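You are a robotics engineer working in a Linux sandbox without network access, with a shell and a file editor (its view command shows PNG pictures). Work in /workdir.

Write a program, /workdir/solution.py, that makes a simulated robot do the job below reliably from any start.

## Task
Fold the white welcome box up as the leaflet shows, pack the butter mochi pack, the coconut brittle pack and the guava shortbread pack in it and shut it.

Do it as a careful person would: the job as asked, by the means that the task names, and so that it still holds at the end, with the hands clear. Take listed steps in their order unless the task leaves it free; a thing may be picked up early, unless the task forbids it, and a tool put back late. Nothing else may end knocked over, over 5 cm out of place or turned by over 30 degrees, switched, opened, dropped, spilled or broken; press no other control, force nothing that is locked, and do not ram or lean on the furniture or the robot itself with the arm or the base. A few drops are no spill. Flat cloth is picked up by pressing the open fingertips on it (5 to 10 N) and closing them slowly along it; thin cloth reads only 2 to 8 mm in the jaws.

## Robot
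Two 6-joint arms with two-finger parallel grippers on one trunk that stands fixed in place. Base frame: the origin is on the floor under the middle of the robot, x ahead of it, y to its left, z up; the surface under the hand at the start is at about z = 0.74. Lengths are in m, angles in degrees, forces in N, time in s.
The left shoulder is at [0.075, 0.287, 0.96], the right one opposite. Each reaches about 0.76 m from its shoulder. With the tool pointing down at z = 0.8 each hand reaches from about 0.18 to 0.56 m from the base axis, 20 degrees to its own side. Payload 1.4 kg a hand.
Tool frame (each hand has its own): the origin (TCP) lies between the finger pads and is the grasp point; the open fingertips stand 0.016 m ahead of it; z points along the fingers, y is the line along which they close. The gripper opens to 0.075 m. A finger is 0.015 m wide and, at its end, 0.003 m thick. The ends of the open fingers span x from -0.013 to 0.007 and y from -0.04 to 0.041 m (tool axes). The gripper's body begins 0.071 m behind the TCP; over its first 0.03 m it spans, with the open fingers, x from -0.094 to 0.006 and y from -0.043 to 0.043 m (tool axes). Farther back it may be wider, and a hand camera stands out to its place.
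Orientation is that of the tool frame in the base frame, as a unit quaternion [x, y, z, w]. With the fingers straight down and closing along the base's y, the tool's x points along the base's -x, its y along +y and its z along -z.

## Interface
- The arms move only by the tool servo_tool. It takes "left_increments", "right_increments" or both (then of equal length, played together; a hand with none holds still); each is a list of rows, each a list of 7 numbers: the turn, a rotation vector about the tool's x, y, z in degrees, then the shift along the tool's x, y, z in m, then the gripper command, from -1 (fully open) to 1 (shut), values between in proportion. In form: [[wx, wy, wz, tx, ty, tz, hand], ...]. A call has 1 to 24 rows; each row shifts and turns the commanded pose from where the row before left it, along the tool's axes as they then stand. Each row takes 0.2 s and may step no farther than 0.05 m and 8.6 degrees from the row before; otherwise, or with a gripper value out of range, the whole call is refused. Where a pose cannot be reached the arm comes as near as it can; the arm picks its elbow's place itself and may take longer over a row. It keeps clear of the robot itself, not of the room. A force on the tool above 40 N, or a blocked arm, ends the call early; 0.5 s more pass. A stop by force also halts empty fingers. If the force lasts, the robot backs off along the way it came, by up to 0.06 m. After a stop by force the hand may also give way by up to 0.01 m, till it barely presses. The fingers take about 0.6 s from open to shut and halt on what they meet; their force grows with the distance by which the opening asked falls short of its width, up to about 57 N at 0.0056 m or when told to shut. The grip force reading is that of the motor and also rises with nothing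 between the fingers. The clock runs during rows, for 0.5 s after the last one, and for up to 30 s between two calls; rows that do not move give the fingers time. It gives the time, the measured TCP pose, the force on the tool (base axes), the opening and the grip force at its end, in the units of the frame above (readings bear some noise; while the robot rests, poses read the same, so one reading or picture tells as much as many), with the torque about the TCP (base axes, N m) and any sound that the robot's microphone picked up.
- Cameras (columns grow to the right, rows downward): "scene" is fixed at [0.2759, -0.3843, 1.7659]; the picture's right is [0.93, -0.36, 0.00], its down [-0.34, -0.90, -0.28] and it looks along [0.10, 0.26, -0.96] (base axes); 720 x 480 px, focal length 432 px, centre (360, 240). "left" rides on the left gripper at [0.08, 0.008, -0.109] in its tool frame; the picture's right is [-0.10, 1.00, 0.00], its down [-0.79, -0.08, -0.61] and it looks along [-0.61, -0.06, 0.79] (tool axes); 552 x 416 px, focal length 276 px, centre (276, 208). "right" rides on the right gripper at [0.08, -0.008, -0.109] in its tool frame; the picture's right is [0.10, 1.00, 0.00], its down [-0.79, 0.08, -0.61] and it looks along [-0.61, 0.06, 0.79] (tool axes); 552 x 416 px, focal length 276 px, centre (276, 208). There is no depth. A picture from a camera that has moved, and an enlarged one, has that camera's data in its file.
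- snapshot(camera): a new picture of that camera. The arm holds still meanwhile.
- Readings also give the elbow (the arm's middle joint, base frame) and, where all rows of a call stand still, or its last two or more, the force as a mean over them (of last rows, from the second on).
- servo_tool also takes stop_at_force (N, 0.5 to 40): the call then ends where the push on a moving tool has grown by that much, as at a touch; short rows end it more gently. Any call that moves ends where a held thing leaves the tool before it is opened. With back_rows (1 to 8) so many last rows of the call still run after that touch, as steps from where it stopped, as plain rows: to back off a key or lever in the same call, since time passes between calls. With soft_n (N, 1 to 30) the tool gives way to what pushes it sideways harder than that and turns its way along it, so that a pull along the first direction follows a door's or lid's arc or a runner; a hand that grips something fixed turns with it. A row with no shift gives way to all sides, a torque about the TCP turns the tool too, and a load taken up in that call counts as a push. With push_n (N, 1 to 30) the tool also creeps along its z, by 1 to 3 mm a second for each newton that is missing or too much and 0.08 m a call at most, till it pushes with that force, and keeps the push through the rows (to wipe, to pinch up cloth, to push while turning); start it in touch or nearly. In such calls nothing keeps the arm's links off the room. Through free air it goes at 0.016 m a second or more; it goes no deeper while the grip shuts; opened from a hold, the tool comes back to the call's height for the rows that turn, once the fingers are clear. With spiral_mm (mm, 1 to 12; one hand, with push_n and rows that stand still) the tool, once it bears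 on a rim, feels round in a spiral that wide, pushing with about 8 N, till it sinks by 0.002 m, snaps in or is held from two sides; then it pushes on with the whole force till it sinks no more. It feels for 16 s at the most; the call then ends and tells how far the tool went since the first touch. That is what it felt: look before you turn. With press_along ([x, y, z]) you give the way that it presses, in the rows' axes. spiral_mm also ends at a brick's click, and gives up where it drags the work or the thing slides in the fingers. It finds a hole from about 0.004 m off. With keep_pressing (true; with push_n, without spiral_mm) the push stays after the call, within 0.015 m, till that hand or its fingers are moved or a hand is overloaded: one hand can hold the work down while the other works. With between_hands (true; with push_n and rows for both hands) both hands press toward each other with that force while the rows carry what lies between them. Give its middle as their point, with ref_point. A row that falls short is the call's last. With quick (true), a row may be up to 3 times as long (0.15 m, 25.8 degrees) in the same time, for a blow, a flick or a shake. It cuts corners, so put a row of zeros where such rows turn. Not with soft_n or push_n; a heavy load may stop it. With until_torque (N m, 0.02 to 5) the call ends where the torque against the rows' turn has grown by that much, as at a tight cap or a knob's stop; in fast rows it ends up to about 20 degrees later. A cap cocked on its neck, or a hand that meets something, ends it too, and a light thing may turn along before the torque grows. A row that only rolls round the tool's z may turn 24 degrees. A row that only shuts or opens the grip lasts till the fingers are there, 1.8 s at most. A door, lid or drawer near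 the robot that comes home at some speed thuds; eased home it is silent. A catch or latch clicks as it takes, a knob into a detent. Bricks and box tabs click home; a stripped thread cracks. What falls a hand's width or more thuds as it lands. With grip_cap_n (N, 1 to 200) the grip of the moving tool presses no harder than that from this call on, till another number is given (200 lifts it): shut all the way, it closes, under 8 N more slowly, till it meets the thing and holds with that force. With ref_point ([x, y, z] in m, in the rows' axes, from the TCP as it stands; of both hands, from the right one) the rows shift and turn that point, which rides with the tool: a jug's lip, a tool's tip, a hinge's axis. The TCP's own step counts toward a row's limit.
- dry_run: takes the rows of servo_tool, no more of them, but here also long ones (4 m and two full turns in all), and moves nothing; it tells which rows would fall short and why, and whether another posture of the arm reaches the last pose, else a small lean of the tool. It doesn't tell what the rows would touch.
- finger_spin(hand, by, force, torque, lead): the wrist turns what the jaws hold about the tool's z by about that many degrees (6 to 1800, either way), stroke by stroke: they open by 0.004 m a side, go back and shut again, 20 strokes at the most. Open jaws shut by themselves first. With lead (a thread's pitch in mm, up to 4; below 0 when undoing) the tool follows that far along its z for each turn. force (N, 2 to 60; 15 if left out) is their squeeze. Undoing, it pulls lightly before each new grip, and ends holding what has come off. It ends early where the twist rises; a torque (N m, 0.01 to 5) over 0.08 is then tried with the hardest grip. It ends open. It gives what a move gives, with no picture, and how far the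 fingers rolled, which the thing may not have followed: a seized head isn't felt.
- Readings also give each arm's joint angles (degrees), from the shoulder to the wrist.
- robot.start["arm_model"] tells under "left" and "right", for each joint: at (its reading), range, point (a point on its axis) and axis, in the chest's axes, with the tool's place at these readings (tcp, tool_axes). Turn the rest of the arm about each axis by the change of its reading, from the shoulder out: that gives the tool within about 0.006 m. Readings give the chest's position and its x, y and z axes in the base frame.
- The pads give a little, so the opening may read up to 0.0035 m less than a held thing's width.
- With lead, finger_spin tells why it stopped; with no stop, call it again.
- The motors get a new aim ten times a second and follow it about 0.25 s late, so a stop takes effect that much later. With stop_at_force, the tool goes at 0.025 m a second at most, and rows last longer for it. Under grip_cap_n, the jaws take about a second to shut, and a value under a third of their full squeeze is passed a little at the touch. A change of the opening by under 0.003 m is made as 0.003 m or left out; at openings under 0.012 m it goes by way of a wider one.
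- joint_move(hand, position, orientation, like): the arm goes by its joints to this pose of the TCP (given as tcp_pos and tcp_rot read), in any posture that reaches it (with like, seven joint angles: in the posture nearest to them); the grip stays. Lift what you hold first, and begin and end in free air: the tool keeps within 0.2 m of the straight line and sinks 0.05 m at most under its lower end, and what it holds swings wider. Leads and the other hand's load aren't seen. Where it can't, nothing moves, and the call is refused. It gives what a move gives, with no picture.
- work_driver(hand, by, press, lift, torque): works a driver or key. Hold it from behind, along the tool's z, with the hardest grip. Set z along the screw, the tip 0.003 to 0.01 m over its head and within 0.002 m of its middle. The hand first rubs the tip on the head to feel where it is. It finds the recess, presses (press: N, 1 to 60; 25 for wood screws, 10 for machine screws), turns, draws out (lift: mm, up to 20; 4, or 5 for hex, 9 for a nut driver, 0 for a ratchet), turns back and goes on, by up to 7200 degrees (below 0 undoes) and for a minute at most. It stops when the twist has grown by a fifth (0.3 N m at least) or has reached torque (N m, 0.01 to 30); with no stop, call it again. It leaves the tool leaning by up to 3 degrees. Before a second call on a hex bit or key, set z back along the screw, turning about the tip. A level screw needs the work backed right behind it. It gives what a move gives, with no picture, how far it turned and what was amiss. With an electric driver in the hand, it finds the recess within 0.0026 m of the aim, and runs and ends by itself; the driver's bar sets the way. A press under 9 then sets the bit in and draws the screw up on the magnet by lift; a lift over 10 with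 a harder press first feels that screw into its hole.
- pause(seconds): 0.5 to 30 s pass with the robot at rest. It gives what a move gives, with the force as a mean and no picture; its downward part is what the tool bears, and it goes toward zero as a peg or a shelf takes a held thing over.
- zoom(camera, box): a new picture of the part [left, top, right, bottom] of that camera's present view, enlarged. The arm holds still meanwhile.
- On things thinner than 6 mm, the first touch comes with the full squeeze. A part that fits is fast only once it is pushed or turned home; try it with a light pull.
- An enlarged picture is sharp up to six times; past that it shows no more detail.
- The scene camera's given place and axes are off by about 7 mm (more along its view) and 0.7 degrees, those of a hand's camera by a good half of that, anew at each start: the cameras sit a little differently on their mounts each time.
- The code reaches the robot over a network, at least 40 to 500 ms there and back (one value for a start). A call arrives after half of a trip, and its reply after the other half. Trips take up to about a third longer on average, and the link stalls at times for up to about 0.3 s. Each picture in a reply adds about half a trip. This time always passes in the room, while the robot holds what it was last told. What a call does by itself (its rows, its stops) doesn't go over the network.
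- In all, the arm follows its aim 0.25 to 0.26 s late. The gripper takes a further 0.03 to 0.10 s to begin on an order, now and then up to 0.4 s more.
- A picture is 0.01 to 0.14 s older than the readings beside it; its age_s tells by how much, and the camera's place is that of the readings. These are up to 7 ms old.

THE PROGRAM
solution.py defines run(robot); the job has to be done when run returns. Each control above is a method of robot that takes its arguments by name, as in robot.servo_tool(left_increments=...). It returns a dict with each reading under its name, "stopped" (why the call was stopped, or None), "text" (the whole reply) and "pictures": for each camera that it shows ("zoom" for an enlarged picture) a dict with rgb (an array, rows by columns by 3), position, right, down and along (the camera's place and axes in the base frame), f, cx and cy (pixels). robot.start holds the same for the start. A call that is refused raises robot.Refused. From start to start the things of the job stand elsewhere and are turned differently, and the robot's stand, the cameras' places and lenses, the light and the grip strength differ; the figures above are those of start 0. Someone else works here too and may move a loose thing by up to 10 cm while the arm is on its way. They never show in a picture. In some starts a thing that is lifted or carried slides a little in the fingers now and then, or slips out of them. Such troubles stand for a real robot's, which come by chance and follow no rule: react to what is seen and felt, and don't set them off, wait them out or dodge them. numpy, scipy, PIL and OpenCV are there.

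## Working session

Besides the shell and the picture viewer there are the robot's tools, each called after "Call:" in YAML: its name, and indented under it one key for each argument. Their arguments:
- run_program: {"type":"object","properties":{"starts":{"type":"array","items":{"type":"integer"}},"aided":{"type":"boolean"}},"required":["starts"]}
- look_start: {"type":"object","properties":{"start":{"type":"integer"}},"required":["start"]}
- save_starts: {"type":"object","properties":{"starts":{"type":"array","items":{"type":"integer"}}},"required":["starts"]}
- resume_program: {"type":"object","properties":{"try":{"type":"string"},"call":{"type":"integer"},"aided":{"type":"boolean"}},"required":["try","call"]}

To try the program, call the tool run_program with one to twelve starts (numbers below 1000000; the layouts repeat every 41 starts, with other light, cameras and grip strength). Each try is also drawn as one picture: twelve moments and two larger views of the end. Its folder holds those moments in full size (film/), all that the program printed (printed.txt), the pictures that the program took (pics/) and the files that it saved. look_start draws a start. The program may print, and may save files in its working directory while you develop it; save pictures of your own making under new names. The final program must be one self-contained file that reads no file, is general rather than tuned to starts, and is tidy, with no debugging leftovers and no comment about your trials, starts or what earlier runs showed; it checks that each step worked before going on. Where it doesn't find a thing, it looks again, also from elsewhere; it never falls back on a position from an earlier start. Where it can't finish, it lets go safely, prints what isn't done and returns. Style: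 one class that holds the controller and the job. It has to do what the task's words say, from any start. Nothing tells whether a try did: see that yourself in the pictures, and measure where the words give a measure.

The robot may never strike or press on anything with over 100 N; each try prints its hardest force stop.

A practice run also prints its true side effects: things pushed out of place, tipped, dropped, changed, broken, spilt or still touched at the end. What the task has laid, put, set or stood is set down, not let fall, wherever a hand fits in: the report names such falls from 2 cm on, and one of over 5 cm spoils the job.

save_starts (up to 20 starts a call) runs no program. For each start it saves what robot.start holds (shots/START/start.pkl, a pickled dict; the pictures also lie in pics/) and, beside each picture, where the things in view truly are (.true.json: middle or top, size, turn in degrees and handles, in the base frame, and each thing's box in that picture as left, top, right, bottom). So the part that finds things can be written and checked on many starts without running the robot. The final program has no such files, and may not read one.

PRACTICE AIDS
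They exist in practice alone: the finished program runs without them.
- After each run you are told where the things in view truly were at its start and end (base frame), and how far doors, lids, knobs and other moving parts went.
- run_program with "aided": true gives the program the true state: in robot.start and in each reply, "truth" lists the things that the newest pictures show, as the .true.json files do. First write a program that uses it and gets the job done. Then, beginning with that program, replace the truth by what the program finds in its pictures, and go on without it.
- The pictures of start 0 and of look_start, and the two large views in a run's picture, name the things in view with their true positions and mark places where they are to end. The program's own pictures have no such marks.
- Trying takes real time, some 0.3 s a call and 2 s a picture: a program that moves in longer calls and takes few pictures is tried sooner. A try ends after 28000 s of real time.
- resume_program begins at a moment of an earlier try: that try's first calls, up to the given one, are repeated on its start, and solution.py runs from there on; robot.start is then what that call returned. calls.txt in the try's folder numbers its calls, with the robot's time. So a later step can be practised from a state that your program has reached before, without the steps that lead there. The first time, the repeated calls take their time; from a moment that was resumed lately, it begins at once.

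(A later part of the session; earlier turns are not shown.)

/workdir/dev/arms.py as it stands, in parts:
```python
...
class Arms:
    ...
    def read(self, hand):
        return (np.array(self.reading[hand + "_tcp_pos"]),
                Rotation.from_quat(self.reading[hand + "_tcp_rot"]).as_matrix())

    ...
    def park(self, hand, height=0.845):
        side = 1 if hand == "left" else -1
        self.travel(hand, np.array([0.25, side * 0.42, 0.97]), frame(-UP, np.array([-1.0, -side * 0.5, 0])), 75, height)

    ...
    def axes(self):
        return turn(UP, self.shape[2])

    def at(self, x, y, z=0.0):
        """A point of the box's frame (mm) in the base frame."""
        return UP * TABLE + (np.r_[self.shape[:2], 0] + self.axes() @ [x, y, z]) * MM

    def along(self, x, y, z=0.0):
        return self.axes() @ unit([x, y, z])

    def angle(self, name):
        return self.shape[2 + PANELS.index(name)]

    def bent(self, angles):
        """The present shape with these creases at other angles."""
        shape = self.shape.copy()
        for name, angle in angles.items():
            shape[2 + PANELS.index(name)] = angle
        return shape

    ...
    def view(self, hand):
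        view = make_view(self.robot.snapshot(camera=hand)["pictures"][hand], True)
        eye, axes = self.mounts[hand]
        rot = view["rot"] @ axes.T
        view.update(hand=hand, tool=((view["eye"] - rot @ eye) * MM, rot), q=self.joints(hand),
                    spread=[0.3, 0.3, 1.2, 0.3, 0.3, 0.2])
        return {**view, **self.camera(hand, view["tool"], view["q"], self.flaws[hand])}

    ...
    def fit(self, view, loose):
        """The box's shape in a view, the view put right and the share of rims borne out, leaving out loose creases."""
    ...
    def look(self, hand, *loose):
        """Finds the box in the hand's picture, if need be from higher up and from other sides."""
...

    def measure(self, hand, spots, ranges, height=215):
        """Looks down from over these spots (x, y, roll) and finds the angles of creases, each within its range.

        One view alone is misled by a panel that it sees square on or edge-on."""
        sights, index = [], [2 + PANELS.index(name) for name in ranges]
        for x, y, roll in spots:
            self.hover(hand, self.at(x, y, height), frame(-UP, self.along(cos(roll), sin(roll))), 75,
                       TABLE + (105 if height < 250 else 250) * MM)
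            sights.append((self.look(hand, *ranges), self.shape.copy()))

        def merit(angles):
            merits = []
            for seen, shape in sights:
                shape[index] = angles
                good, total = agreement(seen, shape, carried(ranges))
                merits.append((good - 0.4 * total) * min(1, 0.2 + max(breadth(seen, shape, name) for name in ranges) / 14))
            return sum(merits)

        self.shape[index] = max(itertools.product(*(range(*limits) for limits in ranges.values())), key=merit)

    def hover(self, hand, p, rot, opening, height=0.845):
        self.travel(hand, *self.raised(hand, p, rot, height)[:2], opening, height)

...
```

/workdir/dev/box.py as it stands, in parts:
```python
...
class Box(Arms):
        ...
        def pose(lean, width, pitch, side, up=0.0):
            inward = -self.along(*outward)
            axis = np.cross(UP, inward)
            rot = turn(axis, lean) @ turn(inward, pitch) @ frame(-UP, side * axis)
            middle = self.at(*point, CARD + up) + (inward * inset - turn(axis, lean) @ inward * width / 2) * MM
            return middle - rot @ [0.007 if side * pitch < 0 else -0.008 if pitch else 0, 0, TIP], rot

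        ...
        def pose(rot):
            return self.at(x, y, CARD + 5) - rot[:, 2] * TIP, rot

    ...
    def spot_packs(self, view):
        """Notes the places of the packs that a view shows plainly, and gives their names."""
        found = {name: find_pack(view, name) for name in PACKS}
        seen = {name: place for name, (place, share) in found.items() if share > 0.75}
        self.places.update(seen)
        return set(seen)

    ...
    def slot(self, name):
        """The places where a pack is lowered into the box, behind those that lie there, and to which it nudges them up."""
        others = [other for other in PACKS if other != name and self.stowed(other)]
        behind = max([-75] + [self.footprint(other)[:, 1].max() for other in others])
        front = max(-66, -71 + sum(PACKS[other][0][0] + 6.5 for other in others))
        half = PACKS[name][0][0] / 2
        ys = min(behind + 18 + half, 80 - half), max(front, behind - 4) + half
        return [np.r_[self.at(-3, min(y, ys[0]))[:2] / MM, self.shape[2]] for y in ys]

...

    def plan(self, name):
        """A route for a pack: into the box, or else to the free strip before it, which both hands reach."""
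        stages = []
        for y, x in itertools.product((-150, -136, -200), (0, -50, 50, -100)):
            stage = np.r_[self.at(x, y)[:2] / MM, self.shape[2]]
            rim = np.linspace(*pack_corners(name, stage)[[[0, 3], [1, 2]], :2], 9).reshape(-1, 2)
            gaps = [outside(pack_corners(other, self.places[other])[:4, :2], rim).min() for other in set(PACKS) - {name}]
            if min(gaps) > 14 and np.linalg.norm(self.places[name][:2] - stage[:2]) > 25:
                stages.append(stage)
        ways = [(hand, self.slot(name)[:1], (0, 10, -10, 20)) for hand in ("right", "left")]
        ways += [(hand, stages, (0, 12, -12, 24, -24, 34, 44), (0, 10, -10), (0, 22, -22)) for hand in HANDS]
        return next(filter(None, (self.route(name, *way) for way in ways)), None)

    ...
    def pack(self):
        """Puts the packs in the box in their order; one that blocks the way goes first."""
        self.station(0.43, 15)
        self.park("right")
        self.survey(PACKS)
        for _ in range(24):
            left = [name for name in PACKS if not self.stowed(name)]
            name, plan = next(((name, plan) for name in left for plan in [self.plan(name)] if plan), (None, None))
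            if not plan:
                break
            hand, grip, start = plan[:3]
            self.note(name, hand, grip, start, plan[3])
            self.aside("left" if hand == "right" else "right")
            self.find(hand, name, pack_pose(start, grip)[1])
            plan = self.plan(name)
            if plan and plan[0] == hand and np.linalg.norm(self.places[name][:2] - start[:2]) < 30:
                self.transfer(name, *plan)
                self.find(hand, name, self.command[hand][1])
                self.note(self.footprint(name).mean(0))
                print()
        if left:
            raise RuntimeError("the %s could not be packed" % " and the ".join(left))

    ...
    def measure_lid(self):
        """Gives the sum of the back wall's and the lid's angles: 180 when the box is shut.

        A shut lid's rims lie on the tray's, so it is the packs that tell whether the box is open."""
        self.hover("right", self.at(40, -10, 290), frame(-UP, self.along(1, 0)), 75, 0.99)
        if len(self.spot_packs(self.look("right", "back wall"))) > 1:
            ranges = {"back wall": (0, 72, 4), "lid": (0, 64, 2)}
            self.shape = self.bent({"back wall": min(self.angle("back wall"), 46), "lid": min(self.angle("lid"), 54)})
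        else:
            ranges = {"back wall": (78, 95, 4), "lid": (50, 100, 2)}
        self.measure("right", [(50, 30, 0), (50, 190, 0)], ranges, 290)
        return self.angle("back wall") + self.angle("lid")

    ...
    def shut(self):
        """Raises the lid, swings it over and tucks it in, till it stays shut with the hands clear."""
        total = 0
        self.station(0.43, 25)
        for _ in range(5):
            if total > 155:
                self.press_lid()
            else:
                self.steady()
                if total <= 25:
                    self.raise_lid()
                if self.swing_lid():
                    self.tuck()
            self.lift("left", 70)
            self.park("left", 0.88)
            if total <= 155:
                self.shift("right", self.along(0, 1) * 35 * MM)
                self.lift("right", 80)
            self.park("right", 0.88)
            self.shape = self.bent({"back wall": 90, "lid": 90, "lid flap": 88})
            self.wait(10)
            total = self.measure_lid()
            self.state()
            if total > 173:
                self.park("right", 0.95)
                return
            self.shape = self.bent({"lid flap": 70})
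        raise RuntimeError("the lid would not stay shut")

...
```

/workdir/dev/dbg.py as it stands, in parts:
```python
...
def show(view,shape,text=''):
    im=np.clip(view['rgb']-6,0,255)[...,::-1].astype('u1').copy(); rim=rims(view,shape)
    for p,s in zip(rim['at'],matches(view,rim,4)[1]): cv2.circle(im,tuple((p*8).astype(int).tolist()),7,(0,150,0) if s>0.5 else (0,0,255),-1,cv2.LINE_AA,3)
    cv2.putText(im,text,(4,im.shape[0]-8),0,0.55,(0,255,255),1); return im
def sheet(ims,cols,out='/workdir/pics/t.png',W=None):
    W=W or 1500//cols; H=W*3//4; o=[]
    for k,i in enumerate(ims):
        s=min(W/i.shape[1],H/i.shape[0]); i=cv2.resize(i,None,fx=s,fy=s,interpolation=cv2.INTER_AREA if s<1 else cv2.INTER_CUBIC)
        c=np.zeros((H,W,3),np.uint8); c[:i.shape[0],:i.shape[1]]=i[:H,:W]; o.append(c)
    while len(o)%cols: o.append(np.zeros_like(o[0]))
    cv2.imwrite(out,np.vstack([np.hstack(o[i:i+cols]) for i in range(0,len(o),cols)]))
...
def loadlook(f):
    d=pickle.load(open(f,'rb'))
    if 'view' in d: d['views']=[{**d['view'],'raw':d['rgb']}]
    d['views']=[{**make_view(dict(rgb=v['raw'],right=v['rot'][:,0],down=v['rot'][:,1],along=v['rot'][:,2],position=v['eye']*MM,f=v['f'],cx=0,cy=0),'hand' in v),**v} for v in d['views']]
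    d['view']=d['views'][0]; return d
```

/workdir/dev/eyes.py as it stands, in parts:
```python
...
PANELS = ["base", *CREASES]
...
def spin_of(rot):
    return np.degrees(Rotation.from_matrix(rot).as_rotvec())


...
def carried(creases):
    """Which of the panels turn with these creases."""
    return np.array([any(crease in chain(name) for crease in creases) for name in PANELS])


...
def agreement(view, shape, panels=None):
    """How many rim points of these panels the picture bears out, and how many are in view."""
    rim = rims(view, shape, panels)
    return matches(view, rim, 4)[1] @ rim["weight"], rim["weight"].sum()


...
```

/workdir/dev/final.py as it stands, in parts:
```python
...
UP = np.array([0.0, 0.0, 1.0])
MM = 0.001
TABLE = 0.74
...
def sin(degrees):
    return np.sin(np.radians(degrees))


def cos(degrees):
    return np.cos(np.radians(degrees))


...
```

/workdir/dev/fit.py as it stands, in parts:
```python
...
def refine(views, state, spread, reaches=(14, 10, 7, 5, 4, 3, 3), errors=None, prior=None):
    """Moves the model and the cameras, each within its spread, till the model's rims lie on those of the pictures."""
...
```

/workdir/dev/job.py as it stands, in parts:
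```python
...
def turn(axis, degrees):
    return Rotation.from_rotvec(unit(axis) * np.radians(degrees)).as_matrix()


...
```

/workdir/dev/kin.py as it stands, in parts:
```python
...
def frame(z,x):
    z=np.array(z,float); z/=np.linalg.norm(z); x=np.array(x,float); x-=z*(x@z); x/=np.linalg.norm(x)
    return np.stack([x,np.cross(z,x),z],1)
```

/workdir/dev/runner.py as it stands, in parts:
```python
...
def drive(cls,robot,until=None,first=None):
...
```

View /workdir/pics/t.png

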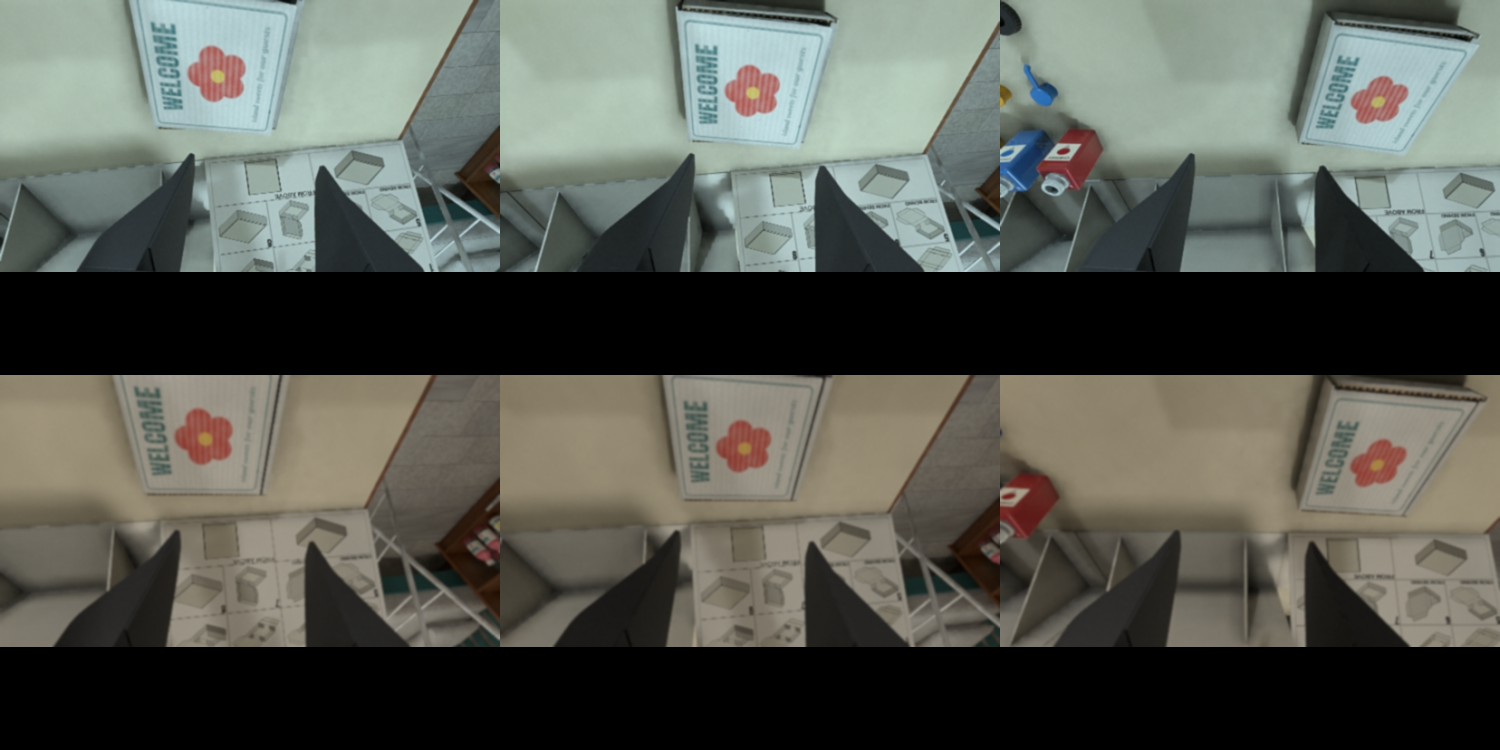

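```bash
cd /workdir/dev; python - <<'EOF'
s=open('box.py').read()
s=s.replace("self.at(-3, min(y, ys[0]))","self.at(5, min(y, ys[0]))")
s=s.replace('''    def plan(self, name):
''','''    def plan(self, name, hands=HANDS):
''')
s=s.replace('''        ways = [(hand, self.slot(name)[:1], (0, 10, -10, 20)) for hand in ("right", "left")]
        ways += [(hand, stages, (0, 12, -12, 24, -24, 34, 44), (0, 10, -10), (0, 22, -22)) for hand in HANDS]
''','''        ways = [(hand, self.slot(name)[:1], (0, 10, -10, 20)) for hand in reversed(hands)]
        ways += [(hand, stages, (0, 12, -12, 24, -24, 34, 44), (0, 10, -10), (0, 22, -22)) for hand in hands]
''')
s=s.replace('''            plan = self.plan(name)
            if plan and plan[0] == hand and np.linalg.norm(self.places[name][:2] - start[:2]) < 30:
''','''            plan = self.plan(name, [hand])
            if plan and np.linalg.norm(self.places[name][:2] - start[:2]) < 30:
''')
open('box.py','w').write(s)
EOF
cat > /workdir/solution.py <<'EOF'
import sys; sys.path.insert(0,'/workdir/dev')
from box import *; from runner import *
class J(Dev,Box):
    def shut(s): pass
    def views(s):
        s.shape=s.bent({"back wall":88,"lid":92})
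        for x,y,z,lean,roll in ((20,130,130,35,0),(60,170,130,35,0),(40,170,90,45,0),(60,120,160,25,0),(0,170,130,35,45),(0,190,130,40,90),(70,200,110,45,0)):
            rot=turn(s.along(1,0),-lean)@frame(-UP,s.along(cos(roll),sin(roll)))
            s.hover('right',s.at(x,y,z),rot,75,0.81 if x!=20 else 0.9); p,r=s.pose('right')
            print((x,y,z,lean,roll),(p-s.at(0,0))@s.axes()/MM,spin_of(rot.T@r),end=' '); s.fit(s.view('right'),('lid',)); print()
        s.park('right',0.9)
    def steps(s): return [s.shut,s.views]
def run(robot):
    j=drive(J,robot)
EOF
```

```text
(no output)
```

Call:
resume_program:
  try: "107_start47"
  call: 1208
  aided: true

```text
start 47: the program ran to its end; ended at 2091 s after 23 calls; force stops 2, the hardest at 47 N; side effects: none; picture: runs/108_start47/film.png
truly, at the start (base frame, m): white welcome box middle [0.404, -0.141, 0.741], turned 162.0 degrees; butter mochi pack middle [0.291, 0.138, 0.751], turned -169.0 degrees; white welcome box inside top [0.403, -0.143, 0.743], turned 162.0 degrees; coconut brittle pack middle [0.516, 0.181, 0.749], turned 11.0 degrees; guava shortbread pack middle [0.406, 0.194, 0.75], turned 109.0 degrees; white welcome box right side middle [0.298, -0.108, 0.741], turned to 0.0 degrees (shut 90.0, open 0.0); white welcome box right back ear middle [0.263, -0.217, 0.741], turned to 0.0 degrees (shut 90.0, open 0.0); white welcome box right front ear middle [0.334, 0.004, 0.741], turned to -0.0 degrees (shut 90.0, open 0.0); white welcome box back wall middle [0.368, -0.252, 0.741], turned to -0.0 degrees (shut 90.0, open 0.0); white welcome box front wall middle [0.439, -0.031, 0.741], turned to -0.0 degrees (shut 90.0, open 0.0); white welcome box wall top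 middle [0.447, -0.005, 0.741], turned to -0.0 degrees (shut 90.0, open 0.0); white welcome box inner wall middle [0.455, 0.021, 0.741], turned to 0.0 degrees (shut 90.0, open 0.0); white welcome box left side middle [0.509, -0.175, 0.741], turned to 0.0 degrees (shut 90.0, open 0.0); white welcome box right lid wing middle [0.238, -0.329, 0.741], turned to 0.0 degrees (shut 90.0, open 0.0); white welcome box left back ear middle [0.474, -0.285, 0.741], turned to 0.0 degrees (shut 90.0, open 0.0); white welcome box lid middle [0.335, -0.357, 0.741], turned to 0.0 degrees (shut 90.0, open 0.0)
truly, at the end (base frame, m): white welcome box middle [0.423, -0.092, 0.741], turned 174.0 degrees; butter mochi pack middle [0.442, -0.048, 0.754], turned 84.0 degrees; white welcome box inside top [0.423, -0.094, 0.743], turned 174.0 degrees; coconut brittle pack middle [0.436, -0.091, 0.752], turned 82.0 degrees; guava shortbread pack middle [0.43, -0.142, 0.753], turned 86.0 degrees; white welcome box right back ear middle [0.355, -0.174, 0.765], turned to 89.5 degrees (shut 90.0, open 0.0); red syrup bottle middle [0.51, -0.565, 0.803], turned -94.0 degrees; white welcome box back wall middle [0.413, -0.184, 0.766], turned to 86.8 degrees (shut 90.0, open 0.0); blue syrup bottle middle [0.51, -0.647, 0.803], turned -87.0 degrees; white welcome box left back ear middle [0.472, -0.186, 0.765], turned to 89.4 degrees (shut 90.0, open 0.0); white welcome box lid middle [0.422, -0.1, 0.801], turned to 85.6 degrees (shut 90.0, open 0.0); white welcome box right side middle [0.337, -0.083, 0.766], turned to 91.6 degrees (shut 90.0, open 0.0); yellow syrup bottle middle [0.51, -0.729, 0.803], turned -84.0 degrees
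truly, parts that move: white welcome box right side turns from 90 (shut) to 0 (open) degrees: 0 at the start, 0 to 158.8 on the way, 91.6 at the end; white welcome box right back ear turns from 90 (shut) to 0 (open) degrees: 0 at the start, -72 to 160.1 on the way, 89.5 at the end; white welcome box right front ear turns from 90 (shut) to 0 (open) degrees: -0 at the start, -72 to 158 on the way, 89.6 at the end; white welcome box back wall turns from 90 (shut) to 0 (open) degrees: -0 at the start, -0.7 to 90.6 on the way, 86.8 at the end; white welcome box front wall turns from 90 (shut) to 0 (open) degrees: -0 at the start, -0 to 90.8 on the way, 89.4 at the end; white welcome box wall top turns from 90 (shut) to 0 (open) degrees: -0 at the start, -0 to 97.4 on the way, 92.6 at the end; white welcome box inner wall turns from 90 (shut) to 0 (open) degrees: 0 at the start, 0 to 109.7 on the way, 86.6 at the end; white welcome box left side turns from 90 (shut) to 0 (open) degrees: 0 at the start, 0 to 161.3 on the way, 90.1 at the end
views@1231
 [1231] t2091 [0.423, -0.092] 174.0  bw=87 fw=89 iw=87 lbe=89 lfe=90 llw=100 ls=90 l=86 lf=91 rbe=90 rfe=90 rlw=97 rs=92 wt=93
```

Call:
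resume_program:
  try: "107_start58"
  call: 1189
  aided: true

```text
start 58: the program ran to its end; ended at 2153 s after 23 calls; force stops 0; side effects: none; picture: runs/109_start58/film.png
truly, at the start (base frame, m): white welcome box middle [0.413, -0.199, 0.741], turned -176.0 degrees; butter mochi pack middle [0.333, 0.186, 0.751], turned -90.0 degrees; white welcome box inside top [0.413, -0.201, 0.743], turned -176.0 degrees; coconut brittle pack middle [0.354, 0.084, 0.749], turned -101.0 degrees; guava shortbread pack middle [0.502, 0.138, 0.75], turned -32.0 degrees; white welcome box right side middle [0.302, -0.206, 0.741], turned to 0.0 degrees (shut 90.0, open 0.0); white welcome box back wall middle [0.42, -0.315, 0.741], turned to -0.0 degrees (shut 90.0, open 0.0); white welcome box front wall middle [0.406, -0.083, 0.741], turned to -0.0 degrees (shut 90.0, open 0.0); white welcome box left side middle [0.523, -0.192, 0.741], turned to 0.0 degrees (shut 90.0, open 0.0); white welcome box right back ear middle [0.31, -0.321, 0.741], turned to 0.0 degrees (shut 90.0, open 0.0); white welcome box right front ear middle [0.295, -0.089, 0.741], turned to -0.0 degrees (shut 90.0, open 0.0); white welcome box wall top middle [0.404, -0.056, 0.741], turned to -0.0 degrees (shut 90.0, open 0.0); white welcome box inner wall middle [0.402, -0.029, 0.741], turned to 0.0 degrees (shut 90.0, open 0.0); white welcome box left back ear middle [0.53, -0.307, 0.741], turned to 0.0 degrees (shut 90.0, open 0.0); white welcome box left front ear middle [0.516, -0.075, 0.741], turned to -0.0 degrees (shut 90.0, open 0.0); white welcome box lid middle [0.427, -0.425, 0.741], turned to 0.0 degrees (shut 90.0, open 0.0)
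truly, at the end (base frame, m): white welcome box middle [0.438, -0.087, 0.741], turned 177.0 degrees; butter mochi pack middle [0.447, -0.044, 0.754], turned -93.0 degrees; white welcome box inside top [0.437, -0.089, 0.743], turned 177.0 degrees; coconut brittle pack middle [0.443, -0.088, 0.752], turned -94.0 degrees; guava shortbread pack middle [0.437, -0.135, 0.753], turned -94.0 degrees; white welcome box right back ear middle [0.373, -0.172, 0.766], turned to 89.4 degrees (shut 90.0, open 0.0); white welcome box back wall middle [0.433, -0.179, 0.766], turned to 87.3 degrees (shut 90.0, open 0.0); red syrup bottle middle [0.51, -0.615, 0.803], turned -94.0 degrees; white welcome box left back ear middle [0.492, -0.178, 0.765], turned to 89.5 degrees (shut 90.0, open 0.0); white welcome box right lid wing middle [0.358, -0.087, 0.772], turned to 97.0 degrees (shut 90.0, open 0.0); white welcome box right side middle [0.351, -0.082, 0.766], turned to 89.6 degrees (shut 90.0, open 0.0); white welcome box lid middle [0.437, -0.094, 0.79], turned to 92.0 degrees (shut 90.0, open 0.0); blue syrup bottle middle [0.51, -0.697, 0.803], turned -87.0 degrees
truly, parts that move: white welcome box right side turns from 90 (shut) to 0 (open) degrees: 0 at the start, 0 to 160.2 on the way, 89.6 at the end; white welcome box back wall turns from 90 (shut) to 0 (open) degrees: -0 at the start, -0.6 to 90.6 on the way, 87.3 at the end; white welcome box front wall turns from 90 (shut) to 0 (open) degrees: -0 at the start, -0 to 90.8 on the way, 89.4 at the end; white welcome box left side turns from 90 (shut) to 0 (open) degrees: 0 at the start, 0 to 161.6 on the way, 90.6 at the end; white welcome box right back ear turns from 90 (shut) to 0 (open) degrees: 0 at the start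, -76.3 to 157.3 on the way, 89.4 at the end; white welcome box right front ear turns from 90 (shut) to 0 (open) degrees: -0 at the start, -76.4 to 154.3 on the way, 89.6 at the end; white welcome box wall top turns from 90 (shut) to 0 (open) degrees: -0 at the start, -0 to 98.4 on the way, 93 at the end; white welcome box inner wall turns from 90 (shut) to 0 (open) degrees: 0 at the start, 0 to 109.8 on the way, 86.2 at the end
views@1212
 [1212] t2153 [0.438, -0.087] 177.0  bw=87 fw=89 iw=86 lbe=90 lfe=90 llw=93 ls=91 l=92 lf=88 rbe=89 rfe=90 rlw=97 rs=90 wt=93
```

```bash
cd /workdir/dev; cat ../runs/108*/log.txt ../runs/109*/log.txt | cut -c1-200; python - <<'EOF'
from dbg import *
import glob
ims=[]
k=2+PANELS.index('lid')
for r in ('108_start47','109_start58'):
    for f in sorted(glob.glob(f'/workdir/runs/{r}/look*.pkl')):
        d=loadlook(f); v=d['view']; 
        shape,seen,_=refine(v,d['found'],np.r_[2,2,.7,[2.5]*14],panels=~carried(['lid']))
        m=[]
        for a in range(76,102,2):
            shape[k]=a; g,t=agreement(seen,shape,carried(['lid'])); m.append(g-0.4*t)
        a=76+2*int(np.argmax(m)); shape[k]=a
        print(f[-8:-4],'%.1f'%d['true'][k-1:k+1].sum(),'%.1f'%shape[k-1:k+1].sum(),np.round(m).astype(int))
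        ims.append(show(seen,shape)[:300])
sheet(ims[0:7:2]+ims[7::2],4)
EOF
```

```text
(20, 130, 130, 35, 0) [ 22.1 136.9 168.4] [-0.1  2.7  1.7]  Lr65(1,-0,0) iw=87-10;
(60, 170, 130, 35, 0) [ 66.2 174.1 125.7] [-0.5  3.2  2.6]  Lr74(1,2,0) iw=87-10;
(40, 170, 90, 45, 0) [ 48.6 173.1  85.6] [-0.4  2.8  2.9]  Lr59(19,65,0) iw=87-10;
(60, 120, 160, 25, 0) [ 60.6 123.5 154.7] [-1.2  3.2  1.2]  Lr66(2,0,0) iw=87-10;
(0, 170, 130, 35, 45) [  4.  174.5 122.1] [-2.6  2.   2.2]  Lr55(-1,13,0) iw=87-10;
(0, 190, 130, 40, 90) [  6.2 194.4 121.9] [-3.  -0.3  2.7]  Lr67(0,1,-0) iw=87-10;
(70, 200, 110, 45, 0) [ 77.9 204.2 106.2] [-0.5  3.1  2.4]  Lr69(2,-0,0) iw=87-10;

== views [1231] t2091 [0.423, -0.092] 174.0  bw=87 fw=89 iw=87 lbe=89 lfe=90 llw=100 ls=90 l=86 lf=91 rbe=90 rfe=90 rlw=97 rs=92 wt=93
(20, 130, 130, 35, 0) [ 22.4 129.9 173.6] [-0.1  0.3  0.8]  Lr78(-0,4,1);
(60, 170, 130, 35, 0) [ 63.3 167.5 130.3] [-0.6  0.5  1.3]  Lr67(1,4,1);
(40, 170, 90, 45, 0) [ 45.  168.6  90.6] [-0.   0.4  1.2]  Lr69(0,3,1);
(60, 120, 160, 25, 0) [ 62.5 118.1 158.6] [-0.7  0.4  0.1]  Lr79(1,3,1);
(0, 170, 130, 35, 45) [  3.5 169.6 130.2] [-0.3  0.2  0.8]  Lr67(0,1,1);
(0, 190, 130, 40, 90) [  3.6 188.3 129.3] [-0.5 -0.7  1.1]  Lr66(0,2,1);
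(70, 200, 110, 45, 0) [ 73.8 197.4 109.9] [-0.6  0.2  0.5]  Lr70(1,4,1);

== views [1212] t2153 [0.438, -0.087] 177.0  bw=87 fw=89 iw=86 lbe=90 lfe=90 llw=93 ls=91 l=92 lf=88 rbe=89 rfe=90 rlw=97 rs=90 wt=93
1211 172.4 173.1 [-7 -5 -1  1  6 37 33 30 26 30 23 13 15]
1214 172.4 173.1 [19 19 16 17 27 56 49 35 37 27 27 23 19]
1217 172.4 178.1 [14 15  1  3  6 12 17  8  3  3  0 -2 -2]
1220 172.4 183.1 [ 0 -2 -5 -5  2 35 30 29 25 39 41 33 26]
1223 172.4 174.6 [ 3  6 14 17 21 23 13 14  8  7  4  6  5]
1226 172.4 172.8 [ 8 10 10 16 18 31 15 15 11 11 11 10 10]
1229 172.4 173.3 [23 25 29 33 28 42 28 25 22 26 20 15 11]
1192 179.3 180.0 [-9 -9 -9 -7 -5 -2 20 30 37 29 19 23 18]
1195 179.3 177.6 [14 17  8  9  8  7  9 39 32 34 31 25 14]
1198 179.3 178.8 [12 14 16 17 17  7 12 41 28 22 16 15  8]
1201 179.3 180.5 [ 4  6  9 10  9 12 40 45 52 42 29 31 22]
1204 179.3 179.7 [15 15 11 23 16 12 27 28 15  9  6  4  0]
1207 179.3 177.2 [ 9  7  9  9  6  9 12 29 23 15 10 11  6]
1210 179.3 178.1 [13 15 16 10 19  7 10 35 31 25 20 15 11]
```

View /workdir/pics/t.png

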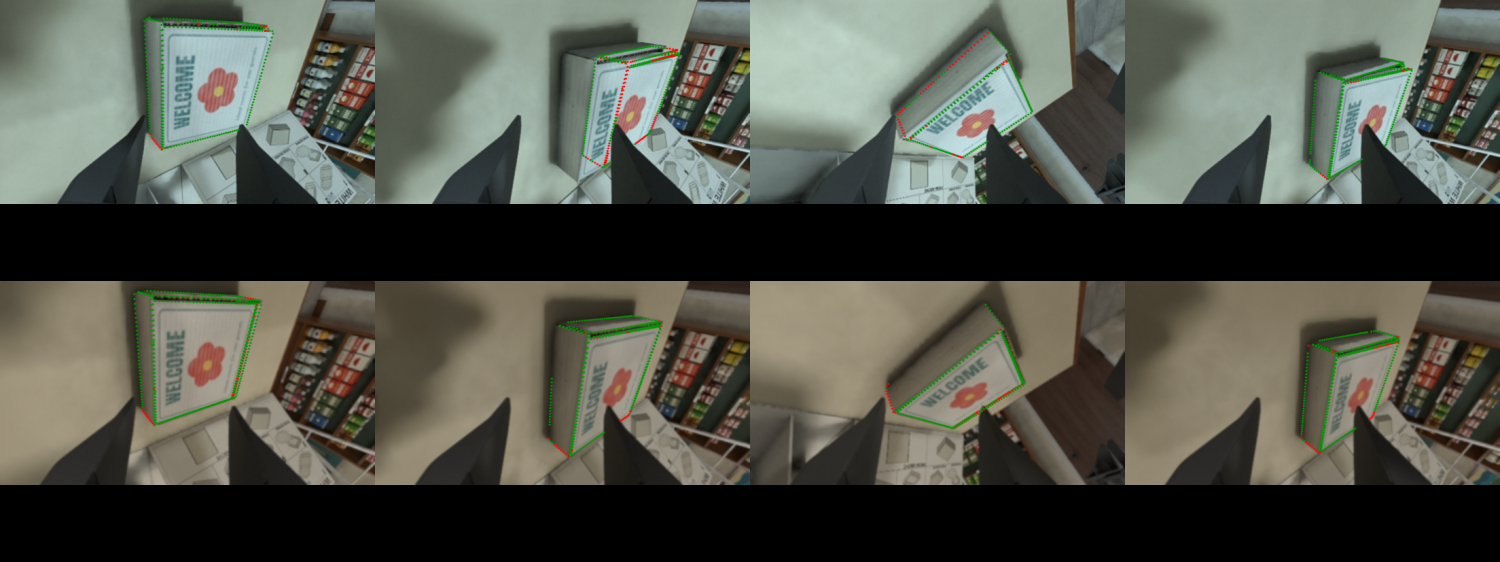

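```bash
cd /workdir/dev; python - <<'EOF'
s=open('arms.py').read()
s=s.replace('''    def measure(self, hand, spots, ranges, height=215):''','''    def measure(self, hand, spots, ranges, height=215, lean=0):''')
s=s.replace('''            self.hover(hand, self.at(x, y, height), frame(-UP, self.along(cos(roll), sin(roll))), 75,
                       TABLE + (105 if height < 250 else 250) * MM)
''','''            rot = turn(self.along(1, 0), lean) @ frame(-UP, self.along(cos(roll), sin(roll)))
            self.hover(hand, self.at(x, y, height), rot, 75, TABLE + (105 if height < 250 else 250) * MM)
''')
open('arms.py','w').write(s)
s=open('box.py').read()
old=s[s.index('        if len(self.spot_packs(self.look("right", "back wall"))) > 1:'):s.index('        return self.angle("back wall") + self.angle("lid")')]
new='''        if len(self.spot_packs(self.look("right", "back wall"))) > 1:
            self.shape = self.bent({"back wall": min(self.angle("back wall"), 46), "lid": min(self.angle("lid"), 54)})
            self.measure("right", [(50, 30, 0), (50, 190, 0)], {"back wall": (0, 72, 4), "lid": (0, 64, 2)}, 290)
        else:
            self.measure("right", [(20, 130, 0), (50, 165, 0)], {"lid": (24, 100, 1)}, 165, -35)
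'''
s=s.replace(old,new)
s=s.replace('''self.bent({"back wall": 90, "lid": 90, "lid flap": 88})''','''self.bent({"back wall": 88, "lid": 92, "lid flap": 88})''')
s=s.replace("if total > 173:","if total > 175.5:")
open('box.py','w').write(s)
EOF
grep -h "M bw" ../runs/107*/log.txt | grep -o "Lr[0-9]*([^)]*)[^;]*; Lr[0-9]*([^)]*)[^;]*; M bw[^;]*;" | sed -E 's/\([^)]*\)//g' | tr '\n' '|'; echo; python build.py; sed -n '/^class BoxPacker/,/^    def read/p' final.py | head -50; python -m pyflakes final.py 2>&1 | head
```

```text
Lr83 wt=92+8; Lr87 wt=92+8; M bw=30-6 l=9+9;|Lr90 wt=92+8; Lr89 wt=92+8; M bw=88+2 l=94-2;|Lr80; Lr80; M bw=30+2 l=10+0;|Lr80; Lr82; M bw=88+2 l=95-9;|Lr84 fw=89+8 wt=93-8 iw=86-11; Lr82 fw=89+9 wt=93-8 iw=86-12; M bw=33-1 l=2-0;|Lr78 fw=89+9 wt=93-8 iw=86-12; Lr87 fw=89+8 wt=93-8 iw=86-12; M bw=87-5 l=93+5;|Lr85 iw=86-9; Lr84 iw=86-9; M bw=31-3 l=-1+5;|Lr63 iw=87-10; Lr70 iw=87-10; M bw=87-5 l=86+10;|Lr81 wt=93-8 iw=86-12; Lr83 fw=89+7 wt=93-8 iw=86-12; M bw=32+0 l=8-2;|Lr75 fw=89+7 wt=93-9 iw=86-12; Lr79 fw=89+8 wt=93-8 iw=86-12; M bw=88+2 l=95-3;|Lr71; Lr73; M bw=88-6 l=94+4;|Lr85 rbe=94-7; Lr86 rbe=94-8; M bw=31+1 l=2-2;|Lr90; Lr84; M bw=87+3 l=93-3;|Lr83; Lr86; M bw=32+0 l=9+1;|Lr76; Lr77; M bw=87+3 l=94-8;|Lr84; Lr88; M bw=32-4 l=-1+5;|Lr88; Lr89; M bw=88+2 l=94-2;|Lr86; Lr86; M bw=33-1 l=-1+1;|Lr89; Lr87; M bw=87+3 l=93-3;|Lr74; Lr84; M bw=32-0 l=-1+1;|Lr83; Lr82; M bw=87+3 l=92-2;|
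1644 lines; long: [1286, 1365, 1384, 1498, 1525, 1547, 1573]
class BoxPacker:
    """The controller for both arms, and the job. Places in the box's frame and openings are in mm, all else in m."""

    def __init__(self, robot):
        self.robot = robot
        self.reading = robot.start
        chest = np.array(robot.start["chest position"])
        self.arms, self.flaws, self.mounts = {}, {}, {}
        for hand in HANDS:
            model = robot.start["arm_model"][hand]
            axes = np.array(model["axis"])[JOINTS]
            self.arms[hand] = dict(
                at=np.radians(np.array(model["at"])[JOINTS]),
                range=np.radians(np.array(model["range"])[JOINTS]),
                point=np.array(model["point"])[JOINTS] + chest,
                axis=axes / np.linalg.norm(axes, axis=1)[:, None],
                tcp=np.array(model["tcp"]) + chest,
                rot=Rotation.from_matrix(np.array(model["tool_axes"]).T).as_matrix())
            self.flaws[hand] = FLAW_MEAN.copy()
            view, (p, rot) = make_view(robot.start["pictures"][hand], True), self.read(hand)
            self.mounts[hand] = rot.T @ (view["eye"] - p / MM), rot.T @ view["rot"]
        self.sent = {hand: self.read(hand) for hand in HANDS}
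        self.command = {hand: self.pose(hand) for hand in HANDS}
        self.opening = {hand: 75.0 for hand in HANDS}
        self.shape = np.r_[450.0, -150.0, 180.0, np.zeros(len(CREASES))]
        self.heard = ""
        self.depth = 0.605
        self.places = {}
        self.row = 0.0
        self.holder = None

    # ---------------------------------------------------------------- the arms

    def read(self, hand):
python3.13: No module named pyflakes
```

```bash
cd /workdir/dev; python - <<'EOF'
s=open('box.py').read()
s=s.replace('''if len(self.spot_packs(self.look("right", "back wall"))) > 1:''','''if len(self.spot_packs(self.look("right", "back wall"))) > 1 or self.angle("back wall") < 60:''')
open('box.py','w').write(s)
import glob,re
for r in sorted(glob.glob('/workdir/runs/107_*')):
    t=open(r+'/log.txt').read(); o=r[-2:]
    for n in ('rs','ls','rbe','lbe','rfe','lfe','lf','llw','rlw'):
        o+=' %s:'%n+','.join(re.findall(r' M %s=(-?\d+)'%n,t))
    print(o)
    print('     ',[x[:75] for x in re.findall(r'>>\d+ ([^\n]*)',t) if 'stopped' in x or 'row' in x][:8])
EOF
python build.py; awk 'length>125{print FNR": "$0}' final.py
```

```text
43 rs:18,30,52,81,81,81,95,90,90,92,92 ls:23,59,84,96 rbe:91 lbe:91 rfe:85 lfe:88 lf:22,67 llw:19,68,86,100 rlw:6,20,35,77,95
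      ['stopped in row 2 (right hand): the force on the tool passed its limit at 48']
44 rs:16,28,35,55,82,82,82,82,82,92,96,92,92,92,92 ls:22,35,74,96 rbe:92 lbe:92 rfe:86 lfe:90 lf:20,64 llw:17,65,98 rlw:18,34,64,93
      ['stopped in row 8 (right hand): the force on the tool passed its limit at 40', 'stopped in row 9 (right hand): the force on the tool passed its limit at 50']
46 rs:16,28,48,76,76,76,94,92,92,92,91 ls:22,68,94 rbe:91 lbe:93 rfe:85 lfe:88 lf:22,65 llw:6,20,68,97 rlw:6,23,54,88,98
      ['stopped in row 9 (right hand): the held thing left the tool']
47 rs:15,28,70,70,70,94,91,91,92,92 ls:13,33,73,96 rbe:93 lbe:94 rfe:88 lfe:89 lf:22,66 llw:5,10,48,86,100 rlw:9,27,56,90,98
      ['stopped in row 11 (right hand): the held thing left the tool', 'stopped in row 2 (right hand): the force on the tool passed its limit at 47', 'stopped in row 6 (right hand): the force on the tool passed its limit at 43']
48 rs:14,27,38,72,72,72,95,90 ls:21,47,75,95 rbe:90 lbe:92 rfe:87 lfe:87 lf: llw: rlw:
      ['stopped in row 2 (right hand): the held thing left the tool', 'stopped (right hand): the arm was blocked (hand on something outside)']
50 rs:12,24,44,72,72,72,94,90,90,92 ls:14,32,73,96 rbe:93 lbe:92 rfe:85 lfe:87 lf:23,64 llw:21,68,80,89,92 rlw:14,31,60,85,100
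      ['stopped in row 2 (right hand): the force on the tool passed its limit at 49', 'stopped in row 13 (right hand): the force on the tool passed its limit at 4', 'stopped in row 2 (right hand): the force on the tool passed its limit at 43', 'stopped in row 5 (right hand): the force on the tool passed its limit at 46', 'stopped in row 2 (right hand): the force on the tool passed its limit at 47', 'stopped in row 6 (right hand): the force on the tool passed its limit at 41', 'stopped in row 2 (right hand): the held thing left the tool']
52 rs:8,21,30,50,75,75,75,75,91,96,92,90,90 ls:22,60,86,97 rbe:94 lbe:94 rfe:86 lfe:90 lf:22,65 llw:24,75,98 rlw:3,3,15,31,61,85,99
      ['stopped in row 2 (right hand): the force on the tool passed its limit at 40', 'stopped in row 9 (right hand): the held thing left the tool', 'stopped in row 10 (left hand): the arm was blocked (arm near the other arm)', 'left : row 3 (row 3: the arm would meet the other arm; short by 0.007 m and', 'stopped in row 8 (right hand): the held thing left the tool', 'stopped in row 2 (right hand): the held thing left the tool']
53 rs:14,26,46,74,74,74,74,96,90,90,90,92 ls:18,35,73,96 rbe:95 lbe:91 rfe:83 lfe:87 lf:24,49,64 llw:15,51,86,94 rlw:18,32,59,92
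      ['left : row 2 (row 2: the arm would meet the other arm; short by 0.008 m and', 'stopped in row 8 (left hand): the arm was blocked (arm near the other arm)', 'left : row 5 (row 5: the arm would meet the other arm; short by 0.002 m and', 'stopped in row 2 (right hand): the force on the tool passed its limit at 52', 'stopped in row 4 (right hand): the force on the tool passed its limit at 55', 'stopped in row 2 (right hand): the force on the tool passed its limit at 45']
54 rs:17,29,50,82,82,82,93,92,92,92 ls:22,59,84,96 rbe:92 lbe:91 rfe:88 lfe:89 lf:23,66 llw:8,52,86,93 rlw:19,34,61,93
      ["left : row 12 (row 12: the arm would meet the robot's body; short by 0.003 ", "left : row 3 (row 3: the arm would meet the robot's body; short by 0.02 m a", "left : row 3 (row 3: the arm would meet the robot's body; short by 0.019 m ", 'stopped in row 9 (right hand): the held thing left the tool', 'stopped in row 2 (right hand): the force on the tool passed its limit at 50', 'stopped in row 2 (right hand): the force on the tool passed its limit at 44']
56 rs:4,13,26,46,79,79,79,95,90,90,90 ls:20,57,84,96 rbe:90 lbe:93 rfe:85 lfe:88 lf:22,64 llw:2,19,67,96 rlw:3,16,34,77,98
      ["left : row 9 (row 9: the arm would meet the robot's body; short by 0.004 m "]
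57 rs:7,10,24,35,70,70,70,95,90,90,90 ls:14,34,74,95 rbe:91 lbe:91 rfe:86 lfe:89 lf:23,65 llw:21,68,96 rlw:2,10,31,77,98
      ["right : row 12 (row 12: the arm would meet the robot's body; short by 0.011", "right : row 3 (row 3: the arm would meet the robot's body; short by 0.01 m ", "right : row 4 (row 4: the arm would meet the robot's body; short by 0.012 m", "left : row 2 (row 2: the arm can't take that pose from this posture; short "]
58 rs:16,28,49,80,80,80,80,95,90,90,90 ls:18,36,68,88,97 rbe:92 lbe:92 rfe:86 lfe:90 lf:22,65 llw:11,48,93 rlw:4,18,35,78,98
      []
1644 lines; long: [1286, 1365, 1384, 1498, 1525, 1547, 1573]
1286:                 rows = [(-12, 76, 30, 75), (10, 76, 30, 75), (35, 72, 30, 70), (46, 64, 30, 58), (38, 52, 26, 50), (27, 42, 21, 46)]
1365:         return np.array([self.at(*point)[:2] / MM for s in range(-90, 91, 10) for point in ((s, -92), (s, 90), (88, s), (-88, s))])
1384:                 last, total = pack_pose(end, grip, CARD), cost + 0.8 * max(0, 6 - free) + abs(end - start)[2] / 180 + rank / 6
1498:         """Stands the back wall and the lid up by the near wing, which swivels between the fingers, so that they stay raised."""
1525:         rot = turn(self.along(1, 0), np.interp(total, (15, 50, 90, 160), (-43, -37, -25, -28))) @ frame(-UP, self.along(1, 0))
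1547:         """The left tool's poses for rows of: y and z of the outer fingertip, y of the inner one, the lid's slope under it."""
1573:         self.follow("right", [(self.at(0, y, z) - rot[:, 2] * TIP, rot) for y, z in ((125, 60), (118, 38), (104, 38), (95, 38))])
```

```bash
cd /workdir/runs; python - <<'EOF'
import glob,re
for r in sorted(glob.glob('107_*')):
    t=open(r+'/log.txt').read()
    for m in re.finditer(r'>>\d+ [^\n]*(passed its limit|blocked|other arm)[^\n]*\n',t):
        pre=re.sub(r' L[rl](\d+)\([^)]*\)[^;]*;','',t[max(0,m.start()-260):m.start()]).replace('\n',' ')[-130:]
        step=re.findall(r'== (\w+)',t[:m.start()])[-1]
        print(r[-2:],step,'|',pre,'>>',m[0].split('row')[-1][:4],m[0].strip()[-22:],'|',t[m.end():m.end()+45].replace('\n',' '))
EOF
```

```text
43 fold_flap | 75/F27 0:68/w75/F26 9:68/w75/F25 16:74/w68/F25 23:88/w61/F18 29:99/w55/F18 33:116/w44/F18<-3,-1,0> 35:131/w35/F18 32:150/w25/F22   >>  2 ( ssed its limit at 48 N | 16:153/w20/F6<0,-2,0> 99:154/w20/F6  Lr80(2,-
44 get_bearings | 18<10,-4,-1>  M rs=28-6;    right side (0, -1) ease 4.5 up 1.3; 0:28/w75/F26 0:28/w75/F23 0:28/w66/F22 0:30/w62/F25 0:30/w62/F24   >>  8 ( ssed its limit at 40 N | 99:35/w46/F2<8,-5,-1>  Lr79(-6,-4,-1); Lr81(-
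44 get_bearings | ,-1,1> <6,0,-1> M ls=22-2;    left side (0, 1) ease 4.3 up 3.7; 0:22/w75/F22 0:22/w75/F22 0:22/w66/F23 0:23/w64/F25 0:23/w63/F24   >>  9 ( ssed its limit at 50 N | 99:36/w54/F6 <-18,-3,2> Lr84(-6,-2,-0); Lr75(
47 fold_flap | 8/w75/F25 10:62/w64/F26 19:77/w59/F20 27:92/w52/F16 35:105/w45/F17<-4,0,-1> 42:121/w36/F20<-2,0,0> 44:140/w24/F23 44:156/w15/F21   >>  2 ( ssed its limit at 47 N | 29:148/w11/F6 99:151/w11/F6  >>914 stopped in
47 fold_flap | 44:156/w15/F21  >>912 stopped in row 2 (right hand): the force on the tool passed its limit at 47 N  29:148/w11/F6 99:151/w11/F6   >>  6 ( ssed its limit at 43 N | <-2,0,-2> Lr84(-1,-0,1) iw=86-7; Lr85(-1,0,1)
48 get_bearings |  44:124/w26/F20  >>274 stopped in row 2 (right hand): the held thing left the tool 44:124/w14/F6<-4,0,1> 44:136/w12/F38<-7,-3,1>   >> >>27  on something outside) | 99:135/w13/F7<3,-1,1>  >>279 heard: thud <42,
50 fold_flap | 74/F24 0:68/w74/F24 9:68/w71/F25 16:73/w66/F24 23:84/w60/F23 29:99/w52/F16 34:110/w46/F20<-3,1,-2> 36:128/w34/F24 33:147/w25/F20   >>  2 ( ssed its limit at 49 N | 17:142/w20/F7 99:142/w20/F4  >>885 stopped in
50 fold_flap | 33:147/w25/F20  >>883 stopped in row 2 (right hand): the force on the tool passed its limit at 49 N  17:142/w20/F7 99:142/w20/F4   >>  13  ssed its limit at 41 N |  Lr84(2,2,1); Lr83(2,2,1); M llw=80-2;  Lr76(
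50 fold_flap | 80/w75/F25 9:80/w74/F26 16:80/w69/F21 22:92/w62/F14<-2,1,0> 28:103/w56/F19 33:120/w45/F19<-3,2,-2> 34:138/w35/F19 31:150/w29/F26   >>  2 ( ssed its limit at 43 N | 15:158/w23/F10 99:158/w23/F11  >>923 stopped 
50 fold_flap | :150/w29/F26  >>921 stopped in row 2 (right hand): the force on the tool passed its limit at 43 N  15:158/w23/F10 99:158/w23/F11   >>  5 ( ssed its limit at 46 N | <-2,3,-1> Lr82(1,2,0) iw=86-7; Lr82(2,3,0) iw
50 fold_flap | 89/w75/F25 9:89/w74/F27 16:89/w69/F21 22:92/w62/F18 28:104/w56/F17<-2,0,-1> 33:121/w45/F19<-3,0,0> 34:138/w35/F19 31:154/w26/F24   >>  2 ( ssed its limit at 47 N | 15:160/w20/F5 99:160/w19/F5  >>957 stopped in
50 fold_flap | 31:154/w26/F24  >>955 stopped in row 2 (right hand): the force on the tool passed its limit at 47 N  15:160/w20/F5 99:160/w19/F5   >>  6 ( ssed its limit at 41 N | <-2,0,-2> Lr81(1,2,1) iw=86-8; Lr83(2,2,1) iw
52 get_bearings | .0; 0:50/w75/F23 0:50/w75/F26 13:55/w64/F24 21:66/w61/F24 29:75/w56/F22 32:86/w48/F18 32:99/w37/F17<2,1,0> 32:112/w25/F20<4,0,0>   >>  2 ( ssed its limit at 40 N | 32:124/w17/F6<6,1,0> 32:129/w12/F32<3,1,0> 99
52 fold_ears | ,7,91,88,87,90 d5 F-4<1,7,-1>; 41,8,7,92,88,88,90 d1 F-4; 56,7,6,92,88,89,90 d2 F-1<-2,-2,0>; 67,7,6,92,88,89,90 d1 F1<-1,-4,0>;   >>  10  rm near the other arm) |  >>587 left : row 3 (row 3: the arm would mee
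52 fold_ears | <-2,-2,0>; 67,7,6,92,88,89,90 d1 F1<-1,-4,0>;  >>586 stopped in row 10 (left hand): the arm was blocked (arm near the other arm)   >>  3:  007 m and 6.0 degrees) |  Ll81(-12,4,-0); M fw=36+0; == reach_under [5
53 fold_ears | ,83,87 d2 F2; -0,-0,0,90,83,83,87 d0 F3; 25,8,7,90,83,84,87 d6 F-5<1,3,-1>; 40,8,7,90,83,87,87 d3 F-1; 54,8,7,90,83,87,87 d2 F0;   >>  2:  008 m and 1.0 degrees) | 63,7,6,90,83,88,87 d7 F-0<-1,-3,0>;  >>549 st
53 fold_ears | 544 left : row 2 (row 2: the arm would meet the other arm; short by 0.008 m and 1.0 degrees) 63,7,6,90,83,88,87 d7 F-0<-1,-3,0>;   >>  8 ( rm near the other arm) |  >>550 left : row 5 (row 5: the arm would mee
53 fold_ears | 0 degrees) 63,7,6,90,83,88,87 d7 F-0<-1,-3,0>;  >>549 stopped in row 8 (left hand): the arm was blocked (arm near the other arm)   >>  5:  002 m and 4.0 degrees) |  Ll83(3,12,2); M fw=33+1; == reach_under [554
53 fold_flap | /w74/F25 10:66/w63/F24 19:77/w59/F21 27:89/w54/F12 34:101/w48/F16<-3,1,-1> 41:118/w37/F16<-3,1,-1> 44:135/w26/F19 44:153/w17/F22   >>  2 ( ssed its limit at 52 N | 29:151/w10/F5 99:153/w10/F5  >>962 stopped in
53 fold_flap | 44:153/w17/F22  >>960 stopped in row 2 (right hand): the force on the tool passed its limit at 52 N  29:151/w10/F5 99:153/w10/F5   >>  4 ( ssed its limit at 55 N | <-3,4,-2> Lr83(-1,9,2) rbe=94-8; Lr79(-2,11,2
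53 fold_flap | 6/w75/F23 9:86/w74/F21 16:86/w69/F17 22:90/w63/F13 28:103/w56/F15<-4,1,-2> 33:122/w45/F17<-5,1,-1> 34:139/w35/F19 31:157/w25/F28   >>  2 ( ssed its limit at 45 N | 15:163/w20/F9<1,-2,1> 99:163/w20/F9  Lr83(-1,
54 fold_flap | 5 10:62/w64/F24 18:75/w59/F22 26:88/w53/F15<-2,0,0> 34:96/w47/F16<-2,1,-1> 40:114/w38/F22 44:132/w26/F23<-2,0,-1> 44:146/w19/F22   >>  2 ( ssed its limit at 50 N | 29:150/w10/F5<2,-2,1> 99:152/w10/F5 <-3,0,-2>
54 fold_flap | 5/F17 0:86/w75/F26 9:86/w74/F24 16:86/w69/F20 22:92/w63/F16 28:104/w56/F19 33:122/w46/F18<-5,1,-1> 34:141/w35/F19 31:153/w29/F25   >>  2 ( ssed its limit at 44 N | 15:162/w23/F14<1,-2,1> 99:162/w23/F13  Lr78(-
```

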